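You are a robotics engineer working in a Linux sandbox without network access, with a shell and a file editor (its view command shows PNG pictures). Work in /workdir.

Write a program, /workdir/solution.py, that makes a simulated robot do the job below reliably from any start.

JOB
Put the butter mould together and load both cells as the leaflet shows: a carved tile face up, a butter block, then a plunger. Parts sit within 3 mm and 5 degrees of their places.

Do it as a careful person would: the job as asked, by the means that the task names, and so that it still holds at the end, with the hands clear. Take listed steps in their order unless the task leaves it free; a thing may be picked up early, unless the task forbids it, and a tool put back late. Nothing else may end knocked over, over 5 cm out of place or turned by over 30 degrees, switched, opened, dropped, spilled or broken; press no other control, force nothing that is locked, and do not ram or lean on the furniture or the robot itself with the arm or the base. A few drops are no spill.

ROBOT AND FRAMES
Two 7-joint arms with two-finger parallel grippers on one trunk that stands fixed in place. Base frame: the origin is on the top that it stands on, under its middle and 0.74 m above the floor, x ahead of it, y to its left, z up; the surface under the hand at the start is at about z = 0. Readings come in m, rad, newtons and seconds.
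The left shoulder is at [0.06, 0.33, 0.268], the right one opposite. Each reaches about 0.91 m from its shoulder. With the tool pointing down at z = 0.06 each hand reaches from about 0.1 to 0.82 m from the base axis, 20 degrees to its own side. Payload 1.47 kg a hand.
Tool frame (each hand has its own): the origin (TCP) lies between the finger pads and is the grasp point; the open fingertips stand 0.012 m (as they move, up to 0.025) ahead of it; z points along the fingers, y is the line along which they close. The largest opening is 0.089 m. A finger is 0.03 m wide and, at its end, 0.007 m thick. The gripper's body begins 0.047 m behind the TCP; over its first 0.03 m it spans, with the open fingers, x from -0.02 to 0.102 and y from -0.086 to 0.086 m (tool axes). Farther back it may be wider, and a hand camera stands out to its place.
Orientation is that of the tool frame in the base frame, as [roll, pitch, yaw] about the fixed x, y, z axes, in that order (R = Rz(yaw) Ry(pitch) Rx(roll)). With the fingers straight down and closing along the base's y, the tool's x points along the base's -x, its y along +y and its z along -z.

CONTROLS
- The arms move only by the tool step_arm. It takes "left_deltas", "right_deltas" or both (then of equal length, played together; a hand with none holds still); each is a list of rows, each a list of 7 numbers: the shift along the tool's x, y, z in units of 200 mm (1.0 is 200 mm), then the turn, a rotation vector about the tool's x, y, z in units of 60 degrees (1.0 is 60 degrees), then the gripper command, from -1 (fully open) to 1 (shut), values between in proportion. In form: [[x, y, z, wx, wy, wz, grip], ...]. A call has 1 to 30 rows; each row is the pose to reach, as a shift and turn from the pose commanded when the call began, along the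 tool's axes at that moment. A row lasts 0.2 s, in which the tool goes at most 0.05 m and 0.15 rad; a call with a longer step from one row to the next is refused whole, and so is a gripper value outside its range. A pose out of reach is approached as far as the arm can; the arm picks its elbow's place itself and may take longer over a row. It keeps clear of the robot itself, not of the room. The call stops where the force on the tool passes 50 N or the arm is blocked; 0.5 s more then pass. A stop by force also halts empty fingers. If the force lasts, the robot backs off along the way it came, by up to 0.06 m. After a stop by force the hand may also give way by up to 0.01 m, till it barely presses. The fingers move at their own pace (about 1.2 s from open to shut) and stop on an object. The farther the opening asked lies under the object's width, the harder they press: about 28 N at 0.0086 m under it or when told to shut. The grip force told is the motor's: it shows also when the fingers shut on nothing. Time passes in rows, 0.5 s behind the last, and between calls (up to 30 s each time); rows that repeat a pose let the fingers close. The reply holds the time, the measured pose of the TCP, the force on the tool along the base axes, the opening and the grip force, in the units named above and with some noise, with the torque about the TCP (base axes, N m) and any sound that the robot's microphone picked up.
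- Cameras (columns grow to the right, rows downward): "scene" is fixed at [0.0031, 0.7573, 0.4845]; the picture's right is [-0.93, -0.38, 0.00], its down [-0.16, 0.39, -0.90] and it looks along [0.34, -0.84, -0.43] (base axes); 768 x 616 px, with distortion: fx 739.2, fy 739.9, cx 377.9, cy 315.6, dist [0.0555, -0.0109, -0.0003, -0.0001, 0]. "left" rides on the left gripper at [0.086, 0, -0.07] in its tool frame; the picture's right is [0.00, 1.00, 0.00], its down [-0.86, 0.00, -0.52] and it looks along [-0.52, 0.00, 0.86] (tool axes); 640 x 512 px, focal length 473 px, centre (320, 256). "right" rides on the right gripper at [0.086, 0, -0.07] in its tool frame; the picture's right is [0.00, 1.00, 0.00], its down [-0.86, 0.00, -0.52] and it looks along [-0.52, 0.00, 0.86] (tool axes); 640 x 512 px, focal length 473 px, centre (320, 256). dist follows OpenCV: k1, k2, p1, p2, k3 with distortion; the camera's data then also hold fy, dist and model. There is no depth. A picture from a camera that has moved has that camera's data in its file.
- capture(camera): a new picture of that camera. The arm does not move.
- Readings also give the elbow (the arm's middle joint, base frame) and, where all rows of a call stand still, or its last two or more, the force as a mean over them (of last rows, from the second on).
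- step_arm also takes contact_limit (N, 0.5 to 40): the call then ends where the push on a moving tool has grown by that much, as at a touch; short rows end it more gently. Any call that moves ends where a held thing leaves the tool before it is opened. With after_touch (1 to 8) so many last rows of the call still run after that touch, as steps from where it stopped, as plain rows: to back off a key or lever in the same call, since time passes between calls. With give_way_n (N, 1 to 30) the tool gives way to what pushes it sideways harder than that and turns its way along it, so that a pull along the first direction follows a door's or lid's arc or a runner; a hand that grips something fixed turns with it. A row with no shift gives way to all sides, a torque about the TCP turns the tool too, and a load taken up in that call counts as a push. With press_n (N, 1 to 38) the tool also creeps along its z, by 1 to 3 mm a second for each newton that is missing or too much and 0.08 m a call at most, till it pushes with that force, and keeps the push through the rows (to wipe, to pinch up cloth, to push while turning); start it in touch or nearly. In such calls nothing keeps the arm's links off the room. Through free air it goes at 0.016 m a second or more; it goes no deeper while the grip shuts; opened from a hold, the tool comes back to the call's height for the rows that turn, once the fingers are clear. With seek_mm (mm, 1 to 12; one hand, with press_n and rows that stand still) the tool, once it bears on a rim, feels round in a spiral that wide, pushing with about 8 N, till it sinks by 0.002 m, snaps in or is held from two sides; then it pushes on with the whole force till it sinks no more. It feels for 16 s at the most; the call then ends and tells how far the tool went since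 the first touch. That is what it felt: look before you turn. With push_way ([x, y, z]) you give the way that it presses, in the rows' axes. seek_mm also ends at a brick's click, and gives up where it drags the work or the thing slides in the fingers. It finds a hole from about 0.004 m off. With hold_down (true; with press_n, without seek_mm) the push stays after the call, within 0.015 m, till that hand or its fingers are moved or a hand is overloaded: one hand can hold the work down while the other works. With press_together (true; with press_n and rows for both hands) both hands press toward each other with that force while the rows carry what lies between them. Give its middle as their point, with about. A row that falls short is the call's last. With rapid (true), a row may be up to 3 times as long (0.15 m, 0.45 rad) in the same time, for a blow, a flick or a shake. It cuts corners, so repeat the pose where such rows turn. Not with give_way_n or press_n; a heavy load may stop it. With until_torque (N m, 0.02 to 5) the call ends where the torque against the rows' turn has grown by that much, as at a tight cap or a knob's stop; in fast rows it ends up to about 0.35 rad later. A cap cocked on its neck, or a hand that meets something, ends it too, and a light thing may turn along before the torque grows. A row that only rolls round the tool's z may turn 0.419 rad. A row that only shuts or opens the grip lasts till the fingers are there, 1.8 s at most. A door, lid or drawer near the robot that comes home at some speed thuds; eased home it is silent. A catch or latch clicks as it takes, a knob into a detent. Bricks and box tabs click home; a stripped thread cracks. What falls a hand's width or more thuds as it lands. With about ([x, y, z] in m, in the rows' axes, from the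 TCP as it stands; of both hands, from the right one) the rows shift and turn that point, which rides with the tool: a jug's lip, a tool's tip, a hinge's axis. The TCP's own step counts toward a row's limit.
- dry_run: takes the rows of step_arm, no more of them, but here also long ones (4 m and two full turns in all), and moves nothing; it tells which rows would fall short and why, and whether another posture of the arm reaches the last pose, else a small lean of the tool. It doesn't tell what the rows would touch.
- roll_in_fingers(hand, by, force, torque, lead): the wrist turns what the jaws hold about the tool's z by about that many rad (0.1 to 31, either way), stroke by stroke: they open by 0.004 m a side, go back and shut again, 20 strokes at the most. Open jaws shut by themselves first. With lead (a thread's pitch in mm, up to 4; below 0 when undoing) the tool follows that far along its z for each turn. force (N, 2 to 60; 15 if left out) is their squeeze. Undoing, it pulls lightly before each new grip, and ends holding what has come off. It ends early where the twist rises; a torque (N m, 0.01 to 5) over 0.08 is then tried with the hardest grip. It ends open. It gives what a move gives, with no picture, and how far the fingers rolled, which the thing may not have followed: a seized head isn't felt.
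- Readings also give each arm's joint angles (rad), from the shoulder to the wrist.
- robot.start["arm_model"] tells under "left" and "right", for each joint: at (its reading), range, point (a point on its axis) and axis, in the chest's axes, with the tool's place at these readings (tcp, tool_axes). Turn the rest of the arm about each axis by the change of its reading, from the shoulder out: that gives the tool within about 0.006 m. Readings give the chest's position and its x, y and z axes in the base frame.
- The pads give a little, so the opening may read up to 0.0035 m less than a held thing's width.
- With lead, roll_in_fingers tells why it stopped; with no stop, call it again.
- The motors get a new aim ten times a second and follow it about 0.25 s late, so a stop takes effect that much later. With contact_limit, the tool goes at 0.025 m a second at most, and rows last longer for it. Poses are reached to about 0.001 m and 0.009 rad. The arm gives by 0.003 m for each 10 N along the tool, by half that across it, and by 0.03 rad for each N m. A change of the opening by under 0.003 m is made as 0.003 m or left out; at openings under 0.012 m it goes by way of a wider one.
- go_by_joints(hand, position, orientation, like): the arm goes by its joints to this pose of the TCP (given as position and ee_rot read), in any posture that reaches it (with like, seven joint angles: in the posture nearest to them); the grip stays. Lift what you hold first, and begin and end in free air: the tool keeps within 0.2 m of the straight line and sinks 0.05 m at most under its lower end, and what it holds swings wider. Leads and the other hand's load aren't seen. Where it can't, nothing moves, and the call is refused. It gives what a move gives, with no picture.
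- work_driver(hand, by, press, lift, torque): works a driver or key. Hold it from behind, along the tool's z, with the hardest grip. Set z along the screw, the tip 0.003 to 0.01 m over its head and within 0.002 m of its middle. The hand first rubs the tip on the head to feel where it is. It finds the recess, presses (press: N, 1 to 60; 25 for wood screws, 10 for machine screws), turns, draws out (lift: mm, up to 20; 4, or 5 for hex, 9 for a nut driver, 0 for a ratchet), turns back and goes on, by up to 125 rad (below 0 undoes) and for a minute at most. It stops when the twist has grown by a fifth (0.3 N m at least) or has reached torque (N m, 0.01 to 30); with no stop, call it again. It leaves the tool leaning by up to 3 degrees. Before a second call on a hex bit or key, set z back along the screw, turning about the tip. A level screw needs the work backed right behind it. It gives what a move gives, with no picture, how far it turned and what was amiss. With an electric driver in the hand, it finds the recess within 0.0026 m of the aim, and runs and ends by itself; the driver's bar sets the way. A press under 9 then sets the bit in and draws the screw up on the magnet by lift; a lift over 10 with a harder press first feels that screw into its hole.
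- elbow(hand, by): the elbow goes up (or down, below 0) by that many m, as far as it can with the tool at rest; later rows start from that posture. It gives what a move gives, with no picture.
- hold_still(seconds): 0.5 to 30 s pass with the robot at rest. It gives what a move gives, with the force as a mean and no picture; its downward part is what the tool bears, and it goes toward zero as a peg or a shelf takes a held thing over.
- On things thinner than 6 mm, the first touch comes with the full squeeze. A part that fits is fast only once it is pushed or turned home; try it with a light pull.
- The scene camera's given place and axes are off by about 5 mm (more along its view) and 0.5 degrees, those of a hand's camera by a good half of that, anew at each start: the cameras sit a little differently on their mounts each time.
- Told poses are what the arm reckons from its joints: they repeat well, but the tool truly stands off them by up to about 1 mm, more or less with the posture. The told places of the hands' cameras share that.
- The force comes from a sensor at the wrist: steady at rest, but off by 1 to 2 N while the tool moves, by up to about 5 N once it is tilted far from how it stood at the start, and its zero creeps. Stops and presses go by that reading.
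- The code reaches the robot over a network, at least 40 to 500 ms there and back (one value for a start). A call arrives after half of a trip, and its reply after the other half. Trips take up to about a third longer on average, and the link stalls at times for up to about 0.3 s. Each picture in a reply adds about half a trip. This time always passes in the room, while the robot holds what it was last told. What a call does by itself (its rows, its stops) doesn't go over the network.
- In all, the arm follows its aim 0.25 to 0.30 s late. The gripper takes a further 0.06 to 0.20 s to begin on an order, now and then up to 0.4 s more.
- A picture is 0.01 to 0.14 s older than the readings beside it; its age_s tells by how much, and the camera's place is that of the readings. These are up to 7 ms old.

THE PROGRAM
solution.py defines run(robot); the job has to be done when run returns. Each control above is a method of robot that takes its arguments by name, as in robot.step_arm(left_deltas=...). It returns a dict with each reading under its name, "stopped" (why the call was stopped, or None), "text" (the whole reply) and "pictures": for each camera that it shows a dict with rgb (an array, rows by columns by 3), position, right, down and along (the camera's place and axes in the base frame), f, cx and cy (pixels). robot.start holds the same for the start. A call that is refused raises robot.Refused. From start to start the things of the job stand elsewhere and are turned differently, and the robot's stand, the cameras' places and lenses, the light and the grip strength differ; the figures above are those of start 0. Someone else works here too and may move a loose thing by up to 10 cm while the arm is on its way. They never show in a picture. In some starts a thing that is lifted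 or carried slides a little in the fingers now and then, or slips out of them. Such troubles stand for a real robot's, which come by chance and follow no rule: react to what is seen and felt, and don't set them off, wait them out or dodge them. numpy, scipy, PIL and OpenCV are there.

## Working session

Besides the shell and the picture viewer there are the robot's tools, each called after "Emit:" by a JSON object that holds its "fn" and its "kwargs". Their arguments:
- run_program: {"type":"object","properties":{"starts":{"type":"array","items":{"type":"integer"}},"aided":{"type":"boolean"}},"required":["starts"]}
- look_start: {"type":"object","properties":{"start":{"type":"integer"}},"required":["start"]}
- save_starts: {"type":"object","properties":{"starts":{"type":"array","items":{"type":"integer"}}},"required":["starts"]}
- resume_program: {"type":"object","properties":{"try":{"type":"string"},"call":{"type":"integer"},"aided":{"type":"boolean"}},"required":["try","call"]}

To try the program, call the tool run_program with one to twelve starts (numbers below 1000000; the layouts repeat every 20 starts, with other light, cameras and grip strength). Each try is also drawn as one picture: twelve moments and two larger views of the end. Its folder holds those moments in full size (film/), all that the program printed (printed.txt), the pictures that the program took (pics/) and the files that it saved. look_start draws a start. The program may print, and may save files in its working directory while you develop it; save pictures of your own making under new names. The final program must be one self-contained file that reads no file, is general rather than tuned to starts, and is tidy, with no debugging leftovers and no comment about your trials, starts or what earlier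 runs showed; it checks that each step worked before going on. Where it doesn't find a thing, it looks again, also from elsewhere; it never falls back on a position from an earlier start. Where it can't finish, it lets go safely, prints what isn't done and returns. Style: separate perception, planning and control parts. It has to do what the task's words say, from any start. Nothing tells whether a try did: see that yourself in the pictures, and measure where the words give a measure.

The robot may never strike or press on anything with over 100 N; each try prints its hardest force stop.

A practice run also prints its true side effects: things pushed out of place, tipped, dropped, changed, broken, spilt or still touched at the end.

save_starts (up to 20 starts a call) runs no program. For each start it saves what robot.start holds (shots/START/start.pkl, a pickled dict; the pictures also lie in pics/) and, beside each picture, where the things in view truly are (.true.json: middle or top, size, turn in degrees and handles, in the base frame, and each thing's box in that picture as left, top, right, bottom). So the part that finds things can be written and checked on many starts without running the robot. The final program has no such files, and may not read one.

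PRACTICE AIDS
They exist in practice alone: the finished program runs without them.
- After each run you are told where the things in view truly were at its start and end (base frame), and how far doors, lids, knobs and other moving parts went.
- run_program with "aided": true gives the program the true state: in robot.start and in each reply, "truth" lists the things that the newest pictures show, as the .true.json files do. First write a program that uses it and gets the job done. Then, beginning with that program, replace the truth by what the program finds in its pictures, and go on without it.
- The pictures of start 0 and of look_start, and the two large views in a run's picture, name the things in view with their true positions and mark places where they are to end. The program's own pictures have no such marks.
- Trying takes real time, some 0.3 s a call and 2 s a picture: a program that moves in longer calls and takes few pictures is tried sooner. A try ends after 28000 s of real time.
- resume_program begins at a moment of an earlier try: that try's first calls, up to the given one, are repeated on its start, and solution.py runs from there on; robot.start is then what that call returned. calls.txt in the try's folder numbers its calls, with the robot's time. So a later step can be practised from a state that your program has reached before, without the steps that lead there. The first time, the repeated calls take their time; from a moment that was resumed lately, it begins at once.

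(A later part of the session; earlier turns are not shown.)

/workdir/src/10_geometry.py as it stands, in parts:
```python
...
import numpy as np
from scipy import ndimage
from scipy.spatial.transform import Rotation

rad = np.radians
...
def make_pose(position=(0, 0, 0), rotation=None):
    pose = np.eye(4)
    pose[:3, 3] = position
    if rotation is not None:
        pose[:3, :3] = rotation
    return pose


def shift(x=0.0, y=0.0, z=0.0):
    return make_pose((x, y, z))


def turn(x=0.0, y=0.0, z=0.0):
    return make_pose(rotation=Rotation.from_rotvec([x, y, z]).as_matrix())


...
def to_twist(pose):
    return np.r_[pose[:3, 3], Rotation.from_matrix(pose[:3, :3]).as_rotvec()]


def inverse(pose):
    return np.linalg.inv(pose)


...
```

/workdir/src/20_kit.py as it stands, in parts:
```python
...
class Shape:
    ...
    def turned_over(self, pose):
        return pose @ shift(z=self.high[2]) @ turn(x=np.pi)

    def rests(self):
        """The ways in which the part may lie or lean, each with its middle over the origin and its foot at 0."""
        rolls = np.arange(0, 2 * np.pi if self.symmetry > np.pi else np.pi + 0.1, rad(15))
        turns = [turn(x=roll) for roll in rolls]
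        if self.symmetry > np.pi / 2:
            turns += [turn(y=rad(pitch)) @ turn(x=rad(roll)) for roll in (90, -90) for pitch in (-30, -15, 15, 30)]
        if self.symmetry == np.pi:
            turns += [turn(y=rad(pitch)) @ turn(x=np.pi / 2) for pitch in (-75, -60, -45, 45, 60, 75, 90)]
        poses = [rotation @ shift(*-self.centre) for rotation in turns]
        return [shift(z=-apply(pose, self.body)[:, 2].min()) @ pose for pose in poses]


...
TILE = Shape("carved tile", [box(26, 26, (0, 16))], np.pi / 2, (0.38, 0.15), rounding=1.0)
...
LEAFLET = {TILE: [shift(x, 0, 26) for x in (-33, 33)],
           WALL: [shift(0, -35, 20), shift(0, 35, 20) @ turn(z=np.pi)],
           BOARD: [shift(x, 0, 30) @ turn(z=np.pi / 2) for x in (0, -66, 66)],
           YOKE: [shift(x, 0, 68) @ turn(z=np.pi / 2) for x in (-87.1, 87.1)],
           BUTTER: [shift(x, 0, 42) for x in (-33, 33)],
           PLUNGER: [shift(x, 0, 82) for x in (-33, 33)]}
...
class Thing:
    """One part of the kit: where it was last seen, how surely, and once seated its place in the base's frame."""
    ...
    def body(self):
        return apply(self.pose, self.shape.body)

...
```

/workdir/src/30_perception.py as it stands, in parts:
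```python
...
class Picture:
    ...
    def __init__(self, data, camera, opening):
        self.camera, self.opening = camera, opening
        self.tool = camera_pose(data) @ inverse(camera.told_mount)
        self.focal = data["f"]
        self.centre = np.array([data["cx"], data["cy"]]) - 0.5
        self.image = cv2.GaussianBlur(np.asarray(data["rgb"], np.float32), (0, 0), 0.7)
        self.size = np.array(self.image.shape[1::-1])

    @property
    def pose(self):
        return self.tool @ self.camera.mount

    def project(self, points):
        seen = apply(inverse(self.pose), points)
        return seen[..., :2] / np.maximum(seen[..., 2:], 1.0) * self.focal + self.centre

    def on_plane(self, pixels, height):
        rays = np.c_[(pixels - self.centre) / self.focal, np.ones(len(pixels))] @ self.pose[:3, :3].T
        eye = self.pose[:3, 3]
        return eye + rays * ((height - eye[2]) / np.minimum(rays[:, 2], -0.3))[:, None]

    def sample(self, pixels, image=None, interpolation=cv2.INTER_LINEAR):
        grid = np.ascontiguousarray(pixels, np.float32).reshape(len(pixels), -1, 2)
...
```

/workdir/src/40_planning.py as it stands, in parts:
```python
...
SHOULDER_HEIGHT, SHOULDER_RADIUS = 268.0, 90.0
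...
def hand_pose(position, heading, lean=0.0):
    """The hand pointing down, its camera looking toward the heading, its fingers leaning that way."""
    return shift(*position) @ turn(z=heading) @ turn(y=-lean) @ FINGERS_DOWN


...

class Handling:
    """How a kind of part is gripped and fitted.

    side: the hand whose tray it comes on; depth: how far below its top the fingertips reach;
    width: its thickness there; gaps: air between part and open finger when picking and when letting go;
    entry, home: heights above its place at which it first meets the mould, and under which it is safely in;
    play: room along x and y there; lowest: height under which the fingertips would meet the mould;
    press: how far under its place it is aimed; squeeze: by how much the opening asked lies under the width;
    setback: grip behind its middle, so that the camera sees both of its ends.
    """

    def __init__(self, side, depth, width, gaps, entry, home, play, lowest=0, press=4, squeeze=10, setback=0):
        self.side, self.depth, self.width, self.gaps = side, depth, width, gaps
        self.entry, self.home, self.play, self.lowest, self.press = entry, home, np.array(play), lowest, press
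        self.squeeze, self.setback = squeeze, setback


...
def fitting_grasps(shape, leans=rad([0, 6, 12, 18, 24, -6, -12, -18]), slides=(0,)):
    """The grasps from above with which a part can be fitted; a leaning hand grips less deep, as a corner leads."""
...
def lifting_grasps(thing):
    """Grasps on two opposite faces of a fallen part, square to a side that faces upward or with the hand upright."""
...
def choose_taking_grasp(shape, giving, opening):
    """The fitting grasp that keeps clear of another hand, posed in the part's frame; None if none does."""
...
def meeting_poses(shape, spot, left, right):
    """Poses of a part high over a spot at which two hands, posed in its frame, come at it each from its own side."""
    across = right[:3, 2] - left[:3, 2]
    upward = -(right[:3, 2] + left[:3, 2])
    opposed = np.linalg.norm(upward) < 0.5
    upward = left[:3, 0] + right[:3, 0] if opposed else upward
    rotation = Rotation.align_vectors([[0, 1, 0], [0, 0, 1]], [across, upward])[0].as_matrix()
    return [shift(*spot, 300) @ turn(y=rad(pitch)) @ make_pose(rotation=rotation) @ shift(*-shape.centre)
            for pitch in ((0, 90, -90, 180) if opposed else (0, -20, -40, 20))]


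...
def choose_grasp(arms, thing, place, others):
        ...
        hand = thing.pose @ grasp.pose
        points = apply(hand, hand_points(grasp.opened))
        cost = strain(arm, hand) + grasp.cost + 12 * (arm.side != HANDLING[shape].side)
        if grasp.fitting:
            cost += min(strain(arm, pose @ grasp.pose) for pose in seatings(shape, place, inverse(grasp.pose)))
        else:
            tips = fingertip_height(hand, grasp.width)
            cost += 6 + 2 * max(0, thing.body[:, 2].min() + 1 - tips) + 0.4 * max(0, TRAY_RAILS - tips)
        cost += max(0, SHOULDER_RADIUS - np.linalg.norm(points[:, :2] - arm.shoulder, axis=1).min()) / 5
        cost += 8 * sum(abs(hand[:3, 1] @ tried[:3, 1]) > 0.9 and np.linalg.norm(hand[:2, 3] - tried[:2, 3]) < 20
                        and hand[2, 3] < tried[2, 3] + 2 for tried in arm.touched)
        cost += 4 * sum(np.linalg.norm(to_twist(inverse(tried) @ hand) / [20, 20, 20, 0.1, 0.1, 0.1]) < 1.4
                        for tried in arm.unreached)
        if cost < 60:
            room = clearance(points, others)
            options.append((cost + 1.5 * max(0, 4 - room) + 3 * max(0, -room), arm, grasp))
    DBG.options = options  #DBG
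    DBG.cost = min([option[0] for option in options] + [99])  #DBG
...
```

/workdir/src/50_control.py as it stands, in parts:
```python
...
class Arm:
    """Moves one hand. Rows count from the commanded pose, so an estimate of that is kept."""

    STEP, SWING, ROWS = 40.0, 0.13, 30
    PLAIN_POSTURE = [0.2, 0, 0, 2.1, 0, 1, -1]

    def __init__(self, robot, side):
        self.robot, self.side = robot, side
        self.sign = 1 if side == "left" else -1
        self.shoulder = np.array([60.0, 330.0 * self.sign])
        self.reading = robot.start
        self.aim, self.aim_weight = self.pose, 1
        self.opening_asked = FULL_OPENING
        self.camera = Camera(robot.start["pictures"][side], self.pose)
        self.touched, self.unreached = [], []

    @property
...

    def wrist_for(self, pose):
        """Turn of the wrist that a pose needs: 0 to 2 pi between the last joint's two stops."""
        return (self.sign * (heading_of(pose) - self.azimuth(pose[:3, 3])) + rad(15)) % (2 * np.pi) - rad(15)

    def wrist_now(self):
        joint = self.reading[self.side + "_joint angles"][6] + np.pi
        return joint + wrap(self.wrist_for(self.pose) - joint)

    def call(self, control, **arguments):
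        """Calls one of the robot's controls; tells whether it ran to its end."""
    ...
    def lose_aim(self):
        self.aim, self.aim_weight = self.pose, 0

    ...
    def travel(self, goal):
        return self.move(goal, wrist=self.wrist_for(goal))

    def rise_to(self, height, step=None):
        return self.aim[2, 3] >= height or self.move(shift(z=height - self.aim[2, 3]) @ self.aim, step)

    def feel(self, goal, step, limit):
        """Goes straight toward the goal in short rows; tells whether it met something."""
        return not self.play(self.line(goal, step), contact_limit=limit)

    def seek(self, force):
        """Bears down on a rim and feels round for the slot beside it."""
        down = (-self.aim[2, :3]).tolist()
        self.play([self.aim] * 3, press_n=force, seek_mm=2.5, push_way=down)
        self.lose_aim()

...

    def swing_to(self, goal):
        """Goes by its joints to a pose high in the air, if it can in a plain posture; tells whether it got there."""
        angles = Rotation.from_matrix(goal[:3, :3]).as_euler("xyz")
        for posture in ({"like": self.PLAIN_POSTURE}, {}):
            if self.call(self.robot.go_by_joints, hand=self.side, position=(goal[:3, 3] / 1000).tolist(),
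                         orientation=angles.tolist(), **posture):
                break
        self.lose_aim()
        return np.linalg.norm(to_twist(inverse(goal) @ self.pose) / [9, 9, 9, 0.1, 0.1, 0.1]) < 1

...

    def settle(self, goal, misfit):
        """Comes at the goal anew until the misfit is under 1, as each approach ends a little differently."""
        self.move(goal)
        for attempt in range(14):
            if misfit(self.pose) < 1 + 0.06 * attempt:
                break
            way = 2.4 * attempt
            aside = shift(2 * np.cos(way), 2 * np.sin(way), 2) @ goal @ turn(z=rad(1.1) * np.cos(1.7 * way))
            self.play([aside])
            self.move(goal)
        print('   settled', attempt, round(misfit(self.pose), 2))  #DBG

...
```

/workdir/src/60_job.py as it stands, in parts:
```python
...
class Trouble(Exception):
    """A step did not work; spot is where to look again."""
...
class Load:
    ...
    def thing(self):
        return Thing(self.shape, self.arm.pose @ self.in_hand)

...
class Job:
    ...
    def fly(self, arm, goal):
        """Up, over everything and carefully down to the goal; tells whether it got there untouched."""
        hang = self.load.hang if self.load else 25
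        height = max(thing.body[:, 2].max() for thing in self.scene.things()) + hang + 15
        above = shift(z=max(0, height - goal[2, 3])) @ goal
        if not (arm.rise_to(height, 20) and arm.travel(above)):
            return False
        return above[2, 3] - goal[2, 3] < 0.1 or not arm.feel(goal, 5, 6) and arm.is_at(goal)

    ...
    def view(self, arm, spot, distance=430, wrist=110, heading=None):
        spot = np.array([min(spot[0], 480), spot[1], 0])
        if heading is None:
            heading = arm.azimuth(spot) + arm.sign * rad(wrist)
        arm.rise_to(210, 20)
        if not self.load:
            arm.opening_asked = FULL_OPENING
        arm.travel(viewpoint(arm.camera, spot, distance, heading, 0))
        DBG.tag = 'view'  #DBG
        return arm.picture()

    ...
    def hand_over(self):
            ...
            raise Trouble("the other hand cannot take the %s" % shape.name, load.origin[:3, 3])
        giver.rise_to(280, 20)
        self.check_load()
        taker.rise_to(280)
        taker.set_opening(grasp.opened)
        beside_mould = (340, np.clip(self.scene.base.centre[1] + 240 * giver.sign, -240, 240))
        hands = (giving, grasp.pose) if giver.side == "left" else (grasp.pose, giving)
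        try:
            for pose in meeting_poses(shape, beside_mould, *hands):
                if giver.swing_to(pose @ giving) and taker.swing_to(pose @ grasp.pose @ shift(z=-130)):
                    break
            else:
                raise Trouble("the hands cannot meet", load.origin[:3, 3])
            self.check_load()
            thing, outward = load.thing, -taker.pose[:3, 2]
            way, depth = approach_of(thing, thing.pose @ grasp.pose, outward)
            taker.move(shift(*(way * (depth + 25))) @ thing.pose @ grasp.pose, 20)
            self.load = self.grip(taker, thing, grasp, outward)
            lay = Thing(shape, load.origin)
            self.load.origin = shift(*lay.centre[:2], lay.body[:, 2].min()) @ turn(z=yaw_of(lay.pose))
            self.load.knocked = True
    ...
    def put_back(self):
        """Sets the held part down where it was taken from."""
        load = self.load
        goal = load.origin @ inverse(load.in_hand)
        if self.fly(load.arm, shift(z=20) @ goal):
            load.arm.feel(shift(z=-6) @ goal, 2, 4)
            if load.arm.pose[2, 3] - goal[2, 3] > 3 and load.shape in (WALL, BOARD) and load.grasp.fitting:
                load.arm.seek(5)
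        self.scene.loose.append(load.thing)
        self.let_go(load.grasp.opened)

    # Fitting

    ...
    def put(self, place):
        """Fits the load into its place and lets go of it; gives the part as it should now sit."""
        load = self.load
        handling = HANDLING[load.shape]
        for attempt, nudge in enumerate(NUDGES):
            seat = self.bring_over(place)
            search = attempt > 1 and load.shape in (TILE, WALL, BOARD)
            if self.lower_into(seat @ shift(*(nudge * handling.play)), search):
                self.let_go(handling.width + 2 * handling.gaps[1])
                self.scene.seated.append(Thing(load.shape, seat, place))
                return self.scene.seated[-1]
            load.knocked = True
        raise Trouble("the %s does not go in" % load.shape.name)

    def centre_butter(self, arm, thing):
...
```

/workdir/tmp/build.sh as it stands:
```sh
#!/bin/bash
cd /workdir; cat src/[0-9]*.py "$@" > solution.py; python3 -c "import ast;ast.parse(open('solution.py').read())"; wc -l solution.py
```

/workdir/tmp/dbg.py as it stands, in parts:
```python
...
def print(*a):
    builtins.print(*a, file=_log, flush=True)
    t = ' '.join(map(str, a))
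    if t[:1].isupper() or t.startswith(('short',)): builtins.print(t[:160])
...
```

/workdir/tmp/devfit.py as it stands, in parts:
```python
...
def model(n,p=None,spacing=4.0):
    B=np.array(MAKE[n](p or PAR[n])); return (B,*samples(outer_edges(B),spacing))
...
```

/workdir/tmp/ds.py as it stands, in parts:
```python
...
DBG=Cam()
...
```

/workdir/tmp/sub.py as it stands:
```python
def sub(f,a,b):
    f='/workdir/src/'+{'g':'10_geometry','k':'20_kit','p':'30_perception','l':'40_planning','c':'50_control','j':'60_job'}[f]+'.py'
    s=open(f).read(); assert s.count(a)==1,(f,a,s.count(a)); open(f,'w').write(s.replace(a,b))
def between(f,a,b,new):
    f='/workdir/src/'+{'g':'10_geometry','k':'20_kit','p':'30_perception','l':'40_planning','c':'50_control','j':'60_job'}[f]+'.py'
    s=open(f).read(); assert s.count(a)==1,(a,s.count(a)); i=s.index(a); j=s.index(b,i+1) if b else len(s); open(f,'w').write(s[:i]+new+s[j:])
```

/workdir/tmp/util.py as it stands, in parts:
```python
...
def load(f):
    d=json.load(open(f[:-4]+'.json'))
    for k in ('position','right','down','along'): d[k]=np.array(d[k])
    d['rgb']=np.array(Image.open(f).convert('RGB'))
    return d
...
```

View /workdir/tmp/m1.png

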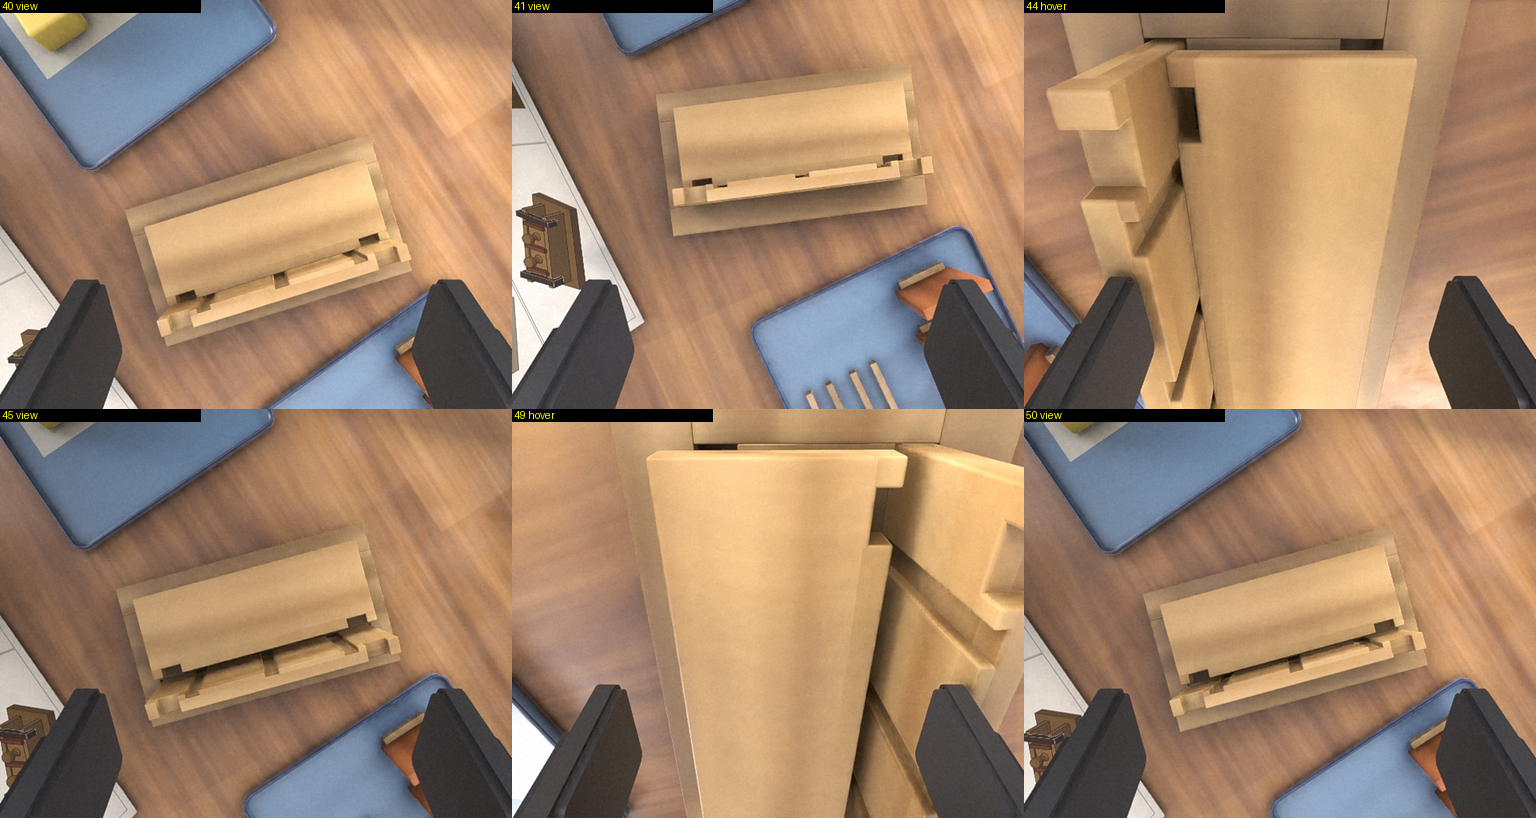

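```bash
cd /workdir && cp -r src tmp/src_v2 && cat > tmp/e.py <<'E'
import sys; sys.path.insert(0,'/workdir/tmp')
from sub import *
sub('g',"from scipy import ndimage\n","from scipy import ndimage, optimize\n")
sub('k',"""            turns += [turn(y=rad(pitch)) @ turn(x=np.pi / 2) for pitch in (-75, -60, -45, 45, 60, 75, 90)]
""","""            turns += [turn(y=rad(pitch)) @ turn(x=np.pi / 2) for pitch in (-75, -60, -45, 45, 60, 75, 90)]
            turns += [turn(y=rad(pitch)) for pitch in range(15, 180, 15)]
""")
sub('l','''class Handling:
''','''class Linkage:
    """An arm's joints as the robot describes them. From a plain posture the hand gets everywhere along lines."""

    PLAIN = np.array([0.2, 0, 0, 2.1, 0, 1, -1])
    LOW, HIGH = np.array([[-2.2, -1.2, -2.2, 0.1, -2.0, -0.5, -2.9], [2.2, 1.9, 2.2, 3.05, 2.0, 2.9, 2.9]])

    def __init__(self, model):
        self.at, self.points, self.axes = np.array(model["at"]), 1000 * np.array(model["point"]), model["axis"]
        self.tool = make_pose(1000 * np.array(model["tcp"]), np.transpose(model["tool_axes"]))

    def tool_pose(self, joints):
        pose = shift(z=SHOULDER_HEIGHT)
        for point, rotation in zip(self.points, Rotation.from_rotvec((joints - self.at)[:, None] * self.axes).as_matrix()):
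            pose = pose @ make_pose(point - rotation @ point, rotation)
        return pose @ self.tool

    def is_wound_up(self, joints):
        return ((joints < self.LOW) | (joints > self.HIGH))[[0, 1, 2, 4, 5]].any()

    def plain_posture(self, goal):
        """The plainest joint angles that bring the tool to the goal, or None."""
        def misses(joints):
            miss = to_twist(inverse(goal) @ self.tool_pose(joints)) / [100, 100, 100, 1, 1, 1]
            return np.r_[miss, 0.03 * (joints - self.PLAIN)[:6]]

        fits = [optimize.least_squares(misses, np.r_[self.PLAIN[:6], last], bounds=(self.LOW, self.HIGH), max_nfev=30)
                for last in (-2, 0, 2)]
        best = min(fits, key=lambda fit: fit.cost)
        return best.x if np.linalg.norm(best.fun[:6]) < 0.02 else None


class Handling:
''')
sub('l','''        cost += max(0, SHOULDER_RADIUS - np.linalg.norm(points[:, :2] - arm.shoulder, axis=1).min()) / 5
''','''        for other in arms:
            distance = np.linalg.norm(points[:, :2] - other.shoulder, axis=1).min()
            cost += max(0, SHOULDER_RADIUS + 40 * (other is not arm) - distance) / 5
''')
sub('c','''    PLAIN_POSTURE = [0.2, 0, 0, 2.1, 0, 1, -1]
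''','')
sub('c','''        self.touched, self.unreached = [], []
''','''        self.linkage = Linkage(robot.start["arm_model"][side])
        self.touched, self.unreached = [], []
''')
sub('c','''    @property
    def opening(self):
''','''    @property
    def joints(self):
        return np.array(self.reading[self.side + "_joint angles"])

    @property
    def opening(self):
''')
sub('c','''joint = self.reading[self.side + "_joint angles"][6] + np.pi''','''joint = self.joints[6] + np.pi''')
sub('c','''    def wrist_for(self, pose):
''','''    def way_out(self, position, radius):
        """The level shift that puts a position at least that far from the shoulder."""
        way = np.asarray(position)[:2] - self.shoulder
        return way * max(0, radius / np.linalg.norm(way) - 1)

    def wrist_for(self, pose):
''')
between('c','    def swing_to(self, goal):','    def settle(','''    def swing(self, goal, posture):
        angles = Rotation.from_matrix(goal[:3, :3]).as_euler("xyz")
        done = self.call(self.robot.go_by_joints, hand=self.side, position=(goal[:3, 3] / 1000).tolist(),
                         orientation=angles.tolist(), like=posture.tolist())
        print('   swing', self.side, goal[:3, 3].round(), posture.round(2), done, self.joints)  #DBG
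        self.lose_aim()
        return done

    def swing_to(self, goal):
        """Goes by its joints to a pose high in the air, if need be in stages; tells whether it got there."""
        posture = self.linkage.plain_posture(goal)
        if posture is None:
            return False
        for share in (0.5, 0.3, 0.5, 0.2, None):
            if self.swing(goal, posture) or share is None:
                break
            between = self.joints + share * (posture - self.joints)
            stage = self.linkage.tool_pose(between)
            stage[:3, 3] = np.clip(stage[:3, 3], (230, -500, 270), (550, 500, 550))
            self.swing(stage, between)
        return np.linalg.norm(to_twist(inverse(goal) @ self.pose) / [9, 9, 9, 0.1, 0.1, 0.1]) < 1

    def swing_home(self):
        self.swing_to(hand_pose((380, 250 * self.sign, 300), rad(110) * self.sign))

    def untwist(self):
        """Brings an arm that has wound itself up back to a plain posture."""
        if self.linkage.is_wound_up(self.joints):
            print('untwist', self.joints)  #DBG
            self.rise_to(280)
            if self.pose[2, 3] > 225:
                self.swing_home()

''')
sub('j','''        if not (arm.rise_to(height, 20) and arm.travel(above)):
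            return False
''','''        aside = shift(*arm.way_out(above[:3, 3], 300)) @ above
        from_aside = arm.way_out(above[:3, 3], 240).any() and arm.aim[2, 3] > above[2, 3] + 40
        if not (arm.rise_to(height, 20) and (not from_aside or arm.travel(aside)) and arm.travel(above)):
            arm.untwist()
            return False
''')
sub('j','''        """Up, over everything and carefully down to the goal; tells whether it got there untouched."""
''','''        """Up, over everything and carefully down to the goal; tells whether it got there untouched.

        Close to its shoulder the arm cannot come down from high up, so there it comes in from the side.
        """
''')
sub('j','''        spot = np.array([min(spot[0], 480), spot[1], 0])
''','''        spot = np.array([min(spot[0], 480), spot[1], 0])
        spot[:2] += arm.way_out(spot, 225)
''')
sub('j','''            for pose in meeting_poses(shape, beside_mould, *hands):
                if giver.swing_to(pose @ giving) and taker.swing_to(pose @ grasp.pose @ shift(z=-130)):
                    break
''','''            for pose in meeting_poses(shape, beside_mould, *hands):
                if (taker.linkage.plain_posture(pose @ grasp.pose) is not None and giver.swing_to(pose @ giving)
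                        and taker.swing_to(pose @ grasp.pose @ shift(z=-130))):
                    break
''')
sub('j','''        """Sets the held part down where it was taken from."""
''','''        """Sets the held part down where it was taken from or, failing that, right below."""
''')
sub('j','''                load.arm.seek(5)
        self.scene.loose.append(load.thing)
''','''                load.arm.seek(5)
        else:
            load.arm.feel(shift(z=-load.thing.body[:, 2].min() - 3) @ load.arm.aim, 4, 4)
        self.scene.loose.append(load.thing)
''')
sub('j','''        raise Trouble("the %s does not go in" % load.shape.name)
''','''        raise Trouble("the %s does not go in" % load.shape.name, seat[:3, 3])
''')
E
python3 tmp/e.py && cat > tmp/t23.py <<'E'
import sys; sys.path.insert(0,'/workdir/tmp')
from ds import *
M=pickle.load(open('/workdir/shots/0/start.pkl','rb'))['arm_model']
L={s:Linkage(M[s]) for s in M}
print(L['left'].tool_pose(np.array(M['left']['at'])).round(2))
t=time.time(); print(L['left'].plain_posture(hand_pose((380,250,300),rad(110))),L['right'].plain_posture(hand_pose((380,-250,300),rad(-110))),time.time()-t)
for shape in LEAFLET:
    seen=set(); tot=0; ok=0
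    rests=[turn(x=np.pi/2),turn(x=-np.pi/2),turn(x=np.pi),turn(y=np.pi/2)]
    G=[g for r in rests for g in lifting_grasps(Thing(shape,r))]
    if shape is TILE: G+=[g for g in fitting_grasps(shape,leans=[0])]
    for g in G:
        giving=g.pose
        k=choose_taking_grasp(shape,giving,g.width+6)
        if k is None and shape.reversible:
            giving=shape.turned_over(np.eye(4))@giving; k=choose_taking_grasp(shape,giving,g.width+6)
        if k is None: continue
        key=tuple(giving[:3,:3].round().ravel())+tuple(k.pose[:3,:3].round().ravel())
        if key in seen: continue
        seen.add(key); out=[]
        for side,other,y in (('left','right',160),('right','left',-240)):
            hands=(giving,k.pose) if side=='left' else (k.pose,giving)
            out.append(''.join('x' if (L[side].plain_posture(P@giving) is not None and L[other].plain_posture(P@k.pose) is not None and L[other].plain_posture(P@k.pose@shift(z=-130)) is not None) else '.' for P in meeting_poses(shape,(340,y),*hands)))
        print(shape.name,round(g.width),giving[:3,0].round(),giving[:3,2].round(),k.pose[:3,0].round(),out,flush=True)
E
timeout 550 python3 tmp/t23.py
```

```text
[[ -1.    0.    0.  499.9]
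 [  0.    1.    0.   33.1]
 [ -0.    0.   -1.  254. ]
 [  0.    0.    0.    1. ]]
[ 0.22 -0.51  0.02  2.31  0.01  1.34 -0.99] [ 0.22 -0.51  0.02  2.31  0.01  1.34 -0.99] 0.06974172592163086
carved tile 52 [ 0. -0. -1.] [ 0.  1. -0.] [-1.  0. -0.] ['xx.x', 'xxxx']
carved tile 52 [ 0.  0. -1.] [ 0. -1.  0.] [-1.  0. -0.] ['xx.x', 'xxxx']
carved tile 16 [1. 0. 0.] [ 0. -1.  0.] [-0. -1. -0.] ['xx.x', 'xxxx']
carved tile 16 [-1.  0.  0.] [ 0. -1.  0.] [-0. -1. -0.] ['xxxx', 'xxxx']
carved tile 16 [1. 0. 0.] [0. 1. 0.] [ 0.  1. -0.] ['xxxx', 'xxxx']
carved tile 16 [-1.  0.  0.] [0. 1. 0.] [ 0.  1. -0.] ['xx.x', 'xxxx']
carved tile 52 [-1.  0.  0.] [0. 0. 1.] [-0. -1. -0.] ['....', '....']
carved tile 52 [1. 0. 0.] [0. 0. 1.] [-0. -1. -0.] ['....', '....']
carved tile 52 [0. 1. 0.] [0. 0. 1.] [-1.  0. -0.] ['....', '....']
carved tile 52 [ 0. -1.  0.] [0. 0. 1.] [-1.  0. -0.] ['....', '....']
carved tile 16 [0. 1. 0.] [1. 0. 0.] [ 1. -0. -0.] ['xx.x', 'xxxx']
carved tile 16 [ 0. -1.  0.] [1. 0. 0.] [ 1. -0. -0.] ['xxxx', 'xxxx']
carved tile 52 [ 0.  0. -1.] [1. 0. 0.] [-0. -1. -0.] ['xx.x', 'xxxx']
long wall 76 [1. 0. 0.] [ 0. -1.  0.] [-1.  0. -0.] ['xxxx', 'xx.x']
long wall 76 [-1.  0.  0.] [ 0. -1.  0.] [ 1. -0. -0.] ['xx.x', 'xxxx']
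long wall 76 [1. 0. 0.] [0. 1. 0.] [-1.  0. -0.] ['xx.x', 'xxxx']
long wall 76 [-1.  0.  0.] [0. 1. 0.] [ 1. -0. -0.] ['xxxx', 'xx.x']
long wall 14 [-1.  0.  0.] [0. 0. 1.] [-1.  0. -0.] ['....', '..x.']
long wall 14 [1. 0. 0.] [0. 0. 1.] [-1.  0. -0.] ['....', '..x.']
long wall 76 [0. 1. 0.] [1. 0. 0.] [-1.  0. -0.] ['xx.x', 'xxxx']
long wall 76 [ 0. -1.  0.] [1. 0. 0.] [-1.  0. -0.] ['xx.x', 'xxxx']
long wall 14 [ 0.  0. -1.] [1. 0. 0.] [-1.  0. -0.] ['xx.x', 'xxxx']
long wall 14 [0. 0. 1.] [1. 0. 0.] [-1.  0. -0.] ['xxxx', 'xxxx']
cross board 62 [0. 0. 1.] [ 0. -1.  0.] [-1.  0. -0.] ['xxxx', 'xxxx']
cross board 62 [ 0. -0. -1.] [ 0.  1. -0.] [-1.  0. -0.] ['xx.x', 'xxxx']
cross board 62 [ 0.  0. -1.] [ 0. -1.  0.] [-1.  0. -0.] ['xx.x', 'xx.x']
cross board 62 [0. 0. 1.] [0. 1. 0.] [-1.  0. -0.] ['xxxx', 'xxxx']
cross board 10 [-1.  0.  0.] [0. 0. 1.] [-1.  0. -0.] ['....', '..x.']
cross board 10 [1. 0. 0.] [0. 0. 1.] [-1.  0. -0.] ['....', '..x.']
cross board 62 [0. 1. 0.] [0. 0. 1.] [-1.  0. -0.] ['....', '....']
cross board 62 [ 0. -1.  0.] [0. 0. 1.] [-1.  0. -0.] ['....', '....']
cross board 10 [0. 0. 1.] [1. 0. 0.] [-1.  0. -0.] ['xxxx', 'xxxx']
cross board 10 [0. 0. 1.] [1. 0. 0.] [ 1. -0. -0.] ['xxxx', 'xxxx']
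cross board 10 [ 0.  0. -1.] [1. 0. 0.] [ 1. -0. -0.] ['xx.x', 'xxxx']
cross board 10 [ 0.  0. -1.] [1. 0. 0.] [-1.  0. -0.] ['xxxx', 'xxxx']
yoke 36 [1. 0. 0.] [ 0. -1.  0.] [-1.  0. -0.] ['xxxx', 'xx.x']
yoke 36 [-1.  0.  0.] [ 0. -1.  0.] [ 1. -0. -0.] ['xx.x', 'xxxx']
yoke 36 [1. 0. 0.] [0. 1. 0.] [-1.  0. -0.] ['xx.x', 'xxxx']
yoke 36 [-1.  0.  0.] [0. 1. 0.] [ 1. -0. -0.] ['xxxx', 'xx.x']
yoke 16 [-1.  0.  0.] [0. 0. 1.] [-1.  0. -0.] ['....', '....']
yoke 16 [-1.  0.  0.] [0. 0. 1.] [ 1. -0. -0.] ['....', '...x']
yoke 16 [1. 0. 0.] [0. 0. 1.] [-1.  0. -0.] ['....', '....']
yoke 16 [1. 0. 0.] [0. 0. 1.] [ 1. -0. -0.] ['....', '..x.']
yoke 36 [0. 1. 0.] [1. 0. 0.] [ 1. -0. -0.] ['xx.x', 'xxxx']
yoke 36 [ 0. -1.  0.] [1. 0. 0.] [ 1. -0. -0.] ['xx.x', 'xxxx']
yoke 16 [ 0.  0. -1.] [1. 0. 0.] [-1.  0. -0.] ['xx.x', 'xxxx']
yoke 16 [0. 0. 1.] [1. 0. 0.] [ 1. -0. -0.] ['xx.x', 'xxxx']
butter block 50 [0. 0. 1.] [ 0. -1.  0.] [-0. -1. -0.] ['xxxx', 'xxxx']
butter block 50 [ 0. -0. -1.] [ 0.  1. -0.] [-1.  0. -0.] ['xx.x', 'xxxx']
butter block 50 [ 0.  0. -1.] [ 0. -1.  0.] [-1.  0. -0.] ['xx.x', 'xxxx']
butter block 40 [1. 0. 0.] [ 0. -1.  0.] [-0. -1. -0.] ['xx.x', 'xxxx']
butter block 40 [-1.  0.  0.] [ 0. -1.  0.] [-0. -1. -0.] ['xxxx', 'xxxx']
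butter block 50 [0. 0. 1.] [0. 1. 0.] [ 0.  1. -0.] ['xxxx', 'xxxx']
butter block 40 [1. 0. 0.] [0. 1. 0.] [ 0.  1. -0.] ['xxxx', 'xxxx']
butter block 40 [-1.  0.  0.] [0. 1. 0.] [ 0.  1. -0.] ['xx.x', 'xxxx']
butter block 50 [-1.  0.  0.] [0. 0. 1.] [-0. -1. -0.] ['....', '....']
butter block 50 [1. 0. 0.] [0. 0. 1.] [-0. -1. -0.] ['....', '....']
butter block 50 [0. 1. 0.] [0. 0. 1.] [-1.  0. -0.] ['....', '....']
butter block 50 [ 0. -1.  0.] [0. 0. 1.] [-1.  0. -0.] ['....', '....']
butter block 40 [0. 1. 0.] [1. 0. 0.] [ 1. -0. -0.] ['xx.x', 'xxxx']
butter block 40 [ 0. -1.  0.] [1. 0. 0.] [ 1. -0. -0.] ['xxxx', 'xxxx']
butter block 50 [ 0.  0. -1.] [1. 0. 0.] [-0. -1. -0.] ['xx.x', 'xxxx']
butter block 50 [0. 0. 1.] [1. 0. 0.] [ 1. -0. -0.] ['xxxx', 'xxxx']
plunger 52 [0. 0. 1.] [ 0. -1.  0.] [-0. -1. -0.] ['xxxx', 'xxxx']
plunger 52 [ 0.  0. -1.] [ 0. -1.  0.] [-1.  0. -0.] ['xxxx', 'xxxx']
plunger 52 [1. 0. 0.] [ 0. -1.  0.] [-0. -1. -0.] ['xx.x', 'xxxx']
plunger 52 [-1.  0.  0.] [ 0. -1.  0.] [-0. -1. -0.] ['xx.x', 'xxxx']
plunger 52 [ 0.  0. -1.] [0. 1. 0.] [-1.  0. -0.] ['xxxx', 'xxxx']
plunger 52 [0. 0. 1.] [0. 1. 0.] [ 0.  1. -0.] ['xxxx', 'xxxx']
plunger 52 [1. 0. 0.] [0. 1. 0.] [ 0.  1. -0.] ['xx.x', 'xxxx']
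plunger 52 [-1.  0.  0.] [0. 1. 0.] [ 0.  1. -0.] ['xx.x', 'xxxx']
plunger 52 [-1.  0.  0.] [0. 0. 1.] [-0. -1. -0.] ['....', '....']
plunger 52 [1. 0. 0.] [0. 0. 1.] [-0. -1. -0.] ['....', '....']
plunger 52 [0. 1. 0.] [0. 0. 1.] [-1.  0. -0.] ['....', '....']
plunger 52 [ 0. -1.  0.] [0. 0. 1.] [-1.  0. -0.] ['....', '....']
plunger 52 [0. 1. 0.] [1. 0. 0.] [ 1. -0. -0.] ['xx.x', 'xxxx']
plunger 52 [ 0. -1.  0.] [1. 0. 0.] [ 1. -0. -0.] ['xx.x', 'xxxx']
plunger 52 [ 0.  0. -1.] [1. 0. 0.] [-0. -1. -0.] ['xxxx', 'xxxx']
plunger 52 [ 0.  0. -1.] [1. 0. 0.] [-1.  0. -0.] ['xxxx', 'xxxx']
plunger 52 [0. 0. 1.] [1. 0. 0.] [ 1. -0. -0.] ['xxxx', 'xxxx']<string>:997: UserWarning: Optimal rotation is not uniquely or poorly defined for the given sets of vectors.
```

```bash
cd /workdir && cat > tmp/t24.py <<'E'
import sys; sys.path.insert(0,'/workdir/tmp')
from ds import *
M=pickle.load(open('/workdir/shots/0/start.pkl','rb'))['arm_model']
L={s:Linkage(M[s]) for s in M}
def solve(self,goal):
    def misses(joints):
        miss = to_twist(inverse(goal) @ self.tool_pose(joints)) / [100, 100, 100, 1, 1, 1]
        return np.r_[miss, 0.03 * (joints - self.PLAIN)[:6]]
    lo,hi=np.array(M['left']['range']).T
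    fits = [optimize.least_squares(misses, np.r_[self.PLAIN[:4],a,1, last], bounds=(lo+.1,hi-.1), max_nfev=60) for last in (-2, 0, 2) for a in (-1.5,0,1.5)]
    best = min(fits, key=lambda fit: fit.cost)
    return best.x.round(1), round(np.linalg.norm(best.fun[:6]),3)
shape=TILE
g=fitting_grasps(shape,leans=[0])[0]; giving=shape.turned_over(np.eye(4))@g.pose; k=choose_taking_grasp(shape,giving,g.width+6)
for side,other,y in (('left','right',160),('right','left',-240),('right','left',0)):
    hands=(giving,k.pose) if side=='left' else (k.pose,giving)
    for P in meeting_poses(shape,(340,y),*hands):
        print(side,y,(P@giving)[:3,2].round(1),solve(L[side],P@giving),solve(L[other],P@k.pose),solve(L[other],P@k.pose@shift(z=-130)))
E
timeout 550 python3 tmp/t24.py 2>&1 | sed 's/array//g; s/np.float64//g'
```

```text
left 160 [ 0. -1. -0.] (([ 0.1, -0.3, -0.5,  2.7,  1.2,  1.7, -1.6]), (0.001)) (([ 0.5, -0. ,  0.3,  2.4,  2.2,  1.1,  3. ]), (0.003)) (([ 1.2, -0.4, -0.8,  2.7,  1.8,  1.1,  3. ]), (0.018))
left 160 [-0. -1. -0.] (([ 0.1, -0.3, -0.5,  2.7,  1.2,  1.7, -0.1]), (0.001)) (([ 0.5, -0. ,  0.3,  2.4,  2.2,  1.1, -1.8]), (0.003)) (([ 0.4, -0.3, -0. ,  2.7,  1.9,  1.3, -1.7]), (0.003))
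left 160 [ 0. -1.  0.] (([ 0.9, -0.8, -1.2,  2.8,  0.9,  1.2, -3. ]), (0.004)) (([ 0.5, -0. ,  0.3,  2.4,  2.2,  1.1,  1.4]), (0.003)) (([ 0.4, -0.3, -0. ,  2.7,  1.9,  1.3,  1.5]), (0.003))
left 160 [-0. -1.  0.] (([ 0.1, -0.3, -0.5,  2.7,  1.2,  1.7,  1.5]), (0.001)) (([ 0.5, -0. ,  0.3,  2.4,  2.2,  1.1, -0.2]), (0.003)) (([ 0.4, -0.3, -0. ,  2.7,  1.9,  1.3, -0.1]), (0.003))
right -240 [-0.  1. -0.] (([-0.7, -0.1,  0. ,  2.6,  1.1,  2. ,  3. ]), (0.019)) (([ 0.5,  0.1,  0.4,  2.2,  2.3,  0.9, -1.8]), (0.004)) (([ 0.5, -0.2,  0.2,  2.6,  2.1,  1.2, -1.7]), (0.003))
right -240 [-0.  1.  0.] (([-0.1, -0.2, -0.5,  2.6,  1. ,  1.9, -1.7]), (0.001)) (([ 0.5,  0.1,  0.4,  2.2,  2.3,  0.9, -0.3]), (0.004)) (([ 0.5, -0.2,  0.2,  2.6,  2.1,  1.2, -0.2]), (0.003))
right -240 [ 0.  1. -0.] (([-0.1, -0.2, -0.5,  2.6,  1. ,  1.9,  1.4]), (0.001)) (([0.5, 0.1, 0.4, 2.2, 2.3, 0.9, 2.9]), (0.004)) (([ 0.8, -0.2, -0.1,  2.6,  2.1,  1.2,  3. ]), (0.011))
right -240 [0. 1. 0.] (([-0.1, -0.2, -0.5,  2.6,  1. ,  1.9, -0.1]), (0.001)) (([0.5, 0.1, 0.4, 2.2, 2.3, 0.9, 1.3]), (0.004)) (([ 0.5, -0.2,  0.2,  2.6,  2.1,  1.2,  1.4]), (0.003))
right 0 [-0.  1. -0.] (([ 1.3, -0.6, -0.9,  2.7,  1.7,  1. ,  3. ]), (0.035)) (([ 0.4, -0.3, -0.1,  2.7,  1.8,  1.4, -1.7]), (0.002)) (([ 0.2, -0.4, -0.4,  2.8,  1.3,  1.6, -1.6]), (0.001))
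right 0 [-0.  1.  0.] (([ 0.4, -0.3, -0.1,  2.7,  1.8,  1.4, -1.7]), (0.002)) (([ 0.4, -0.3, -0.1,  2.7,  1.8,  1.4, -0.1]), (0.002)) (([ 0.2, -0.4, -0.4,  2.8,  1.3,  1.6, -0. ]), (0.001))
right 0 [ 0.  1. -0.] (([ 0.4, -0.3, -0.1,  2.7,  1.8,  1.4,  1.5]), (0.002)) (([ 1.3, -0.6, -0.9,  2.7,  1.7,  1. ,  3. ]), (0.035)) (([ 1. , -0.9, -1.1,  2.8,  1. ,  1. , -3. ]), (0.004))
right 0 [0. 1. 0.] (([ 0.4, -0.3, -0.1,  2.7,  1.8,  1.4, -0.1]), (0.002)) (([ 0.4, -0.3, -0.1,  2.7,  1.8,  1.4,  1.5]), (0.002)) (([ 0.2, -0.4, -0.4,  2.8,  1.3,  1.6,  1.5]), (0.001))
```

```bash
cd /workdir && cat > tmp/e.py <<'E'
import sys; sys.path.insert(0,'/workdir/tmp')
from sub import *
sub('l',"[[-2.2, -1.2, -2.2, 0.1, -2.0, -0.5, -2.9], [2.2, 1.9, 2.2, 3.05, 2.0, 2.9, 2.9]]","[[-2.2, -1.2, -2.2, 0.1, -2.6, -0.5, -2.8], [2.2, 1.9, 2.2, 3.05, 2.6, 2.9, 2.8]]")
sub('l','''    upward = left[:3, 0] + right[:3, 0] if opposed else upward
''','''    upward = left[:3, 0] if opposed else upward
''')
E
python3 tmp/e.py; timeout 550 python3 tmp/t23.py | grep "\[0. 0. 1.\] \[" | awk '{print}' | grep -v "'xx" 
```

```text
(no output)
```

```bash
cd /workdir && timeout 550 python3 tmp/t23.py | grep -o "\['.*" | sort | uniq -c; tmp/build.sh tmp/dbg.py
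```

```text
      1 ['xx.x', 'xx.x']
     31 ['xx.x', 'xxxx']
      4 ['xxxx', 'xx.x']
     44 ['xxxx', 'xxxx']
1794 solution.py
```

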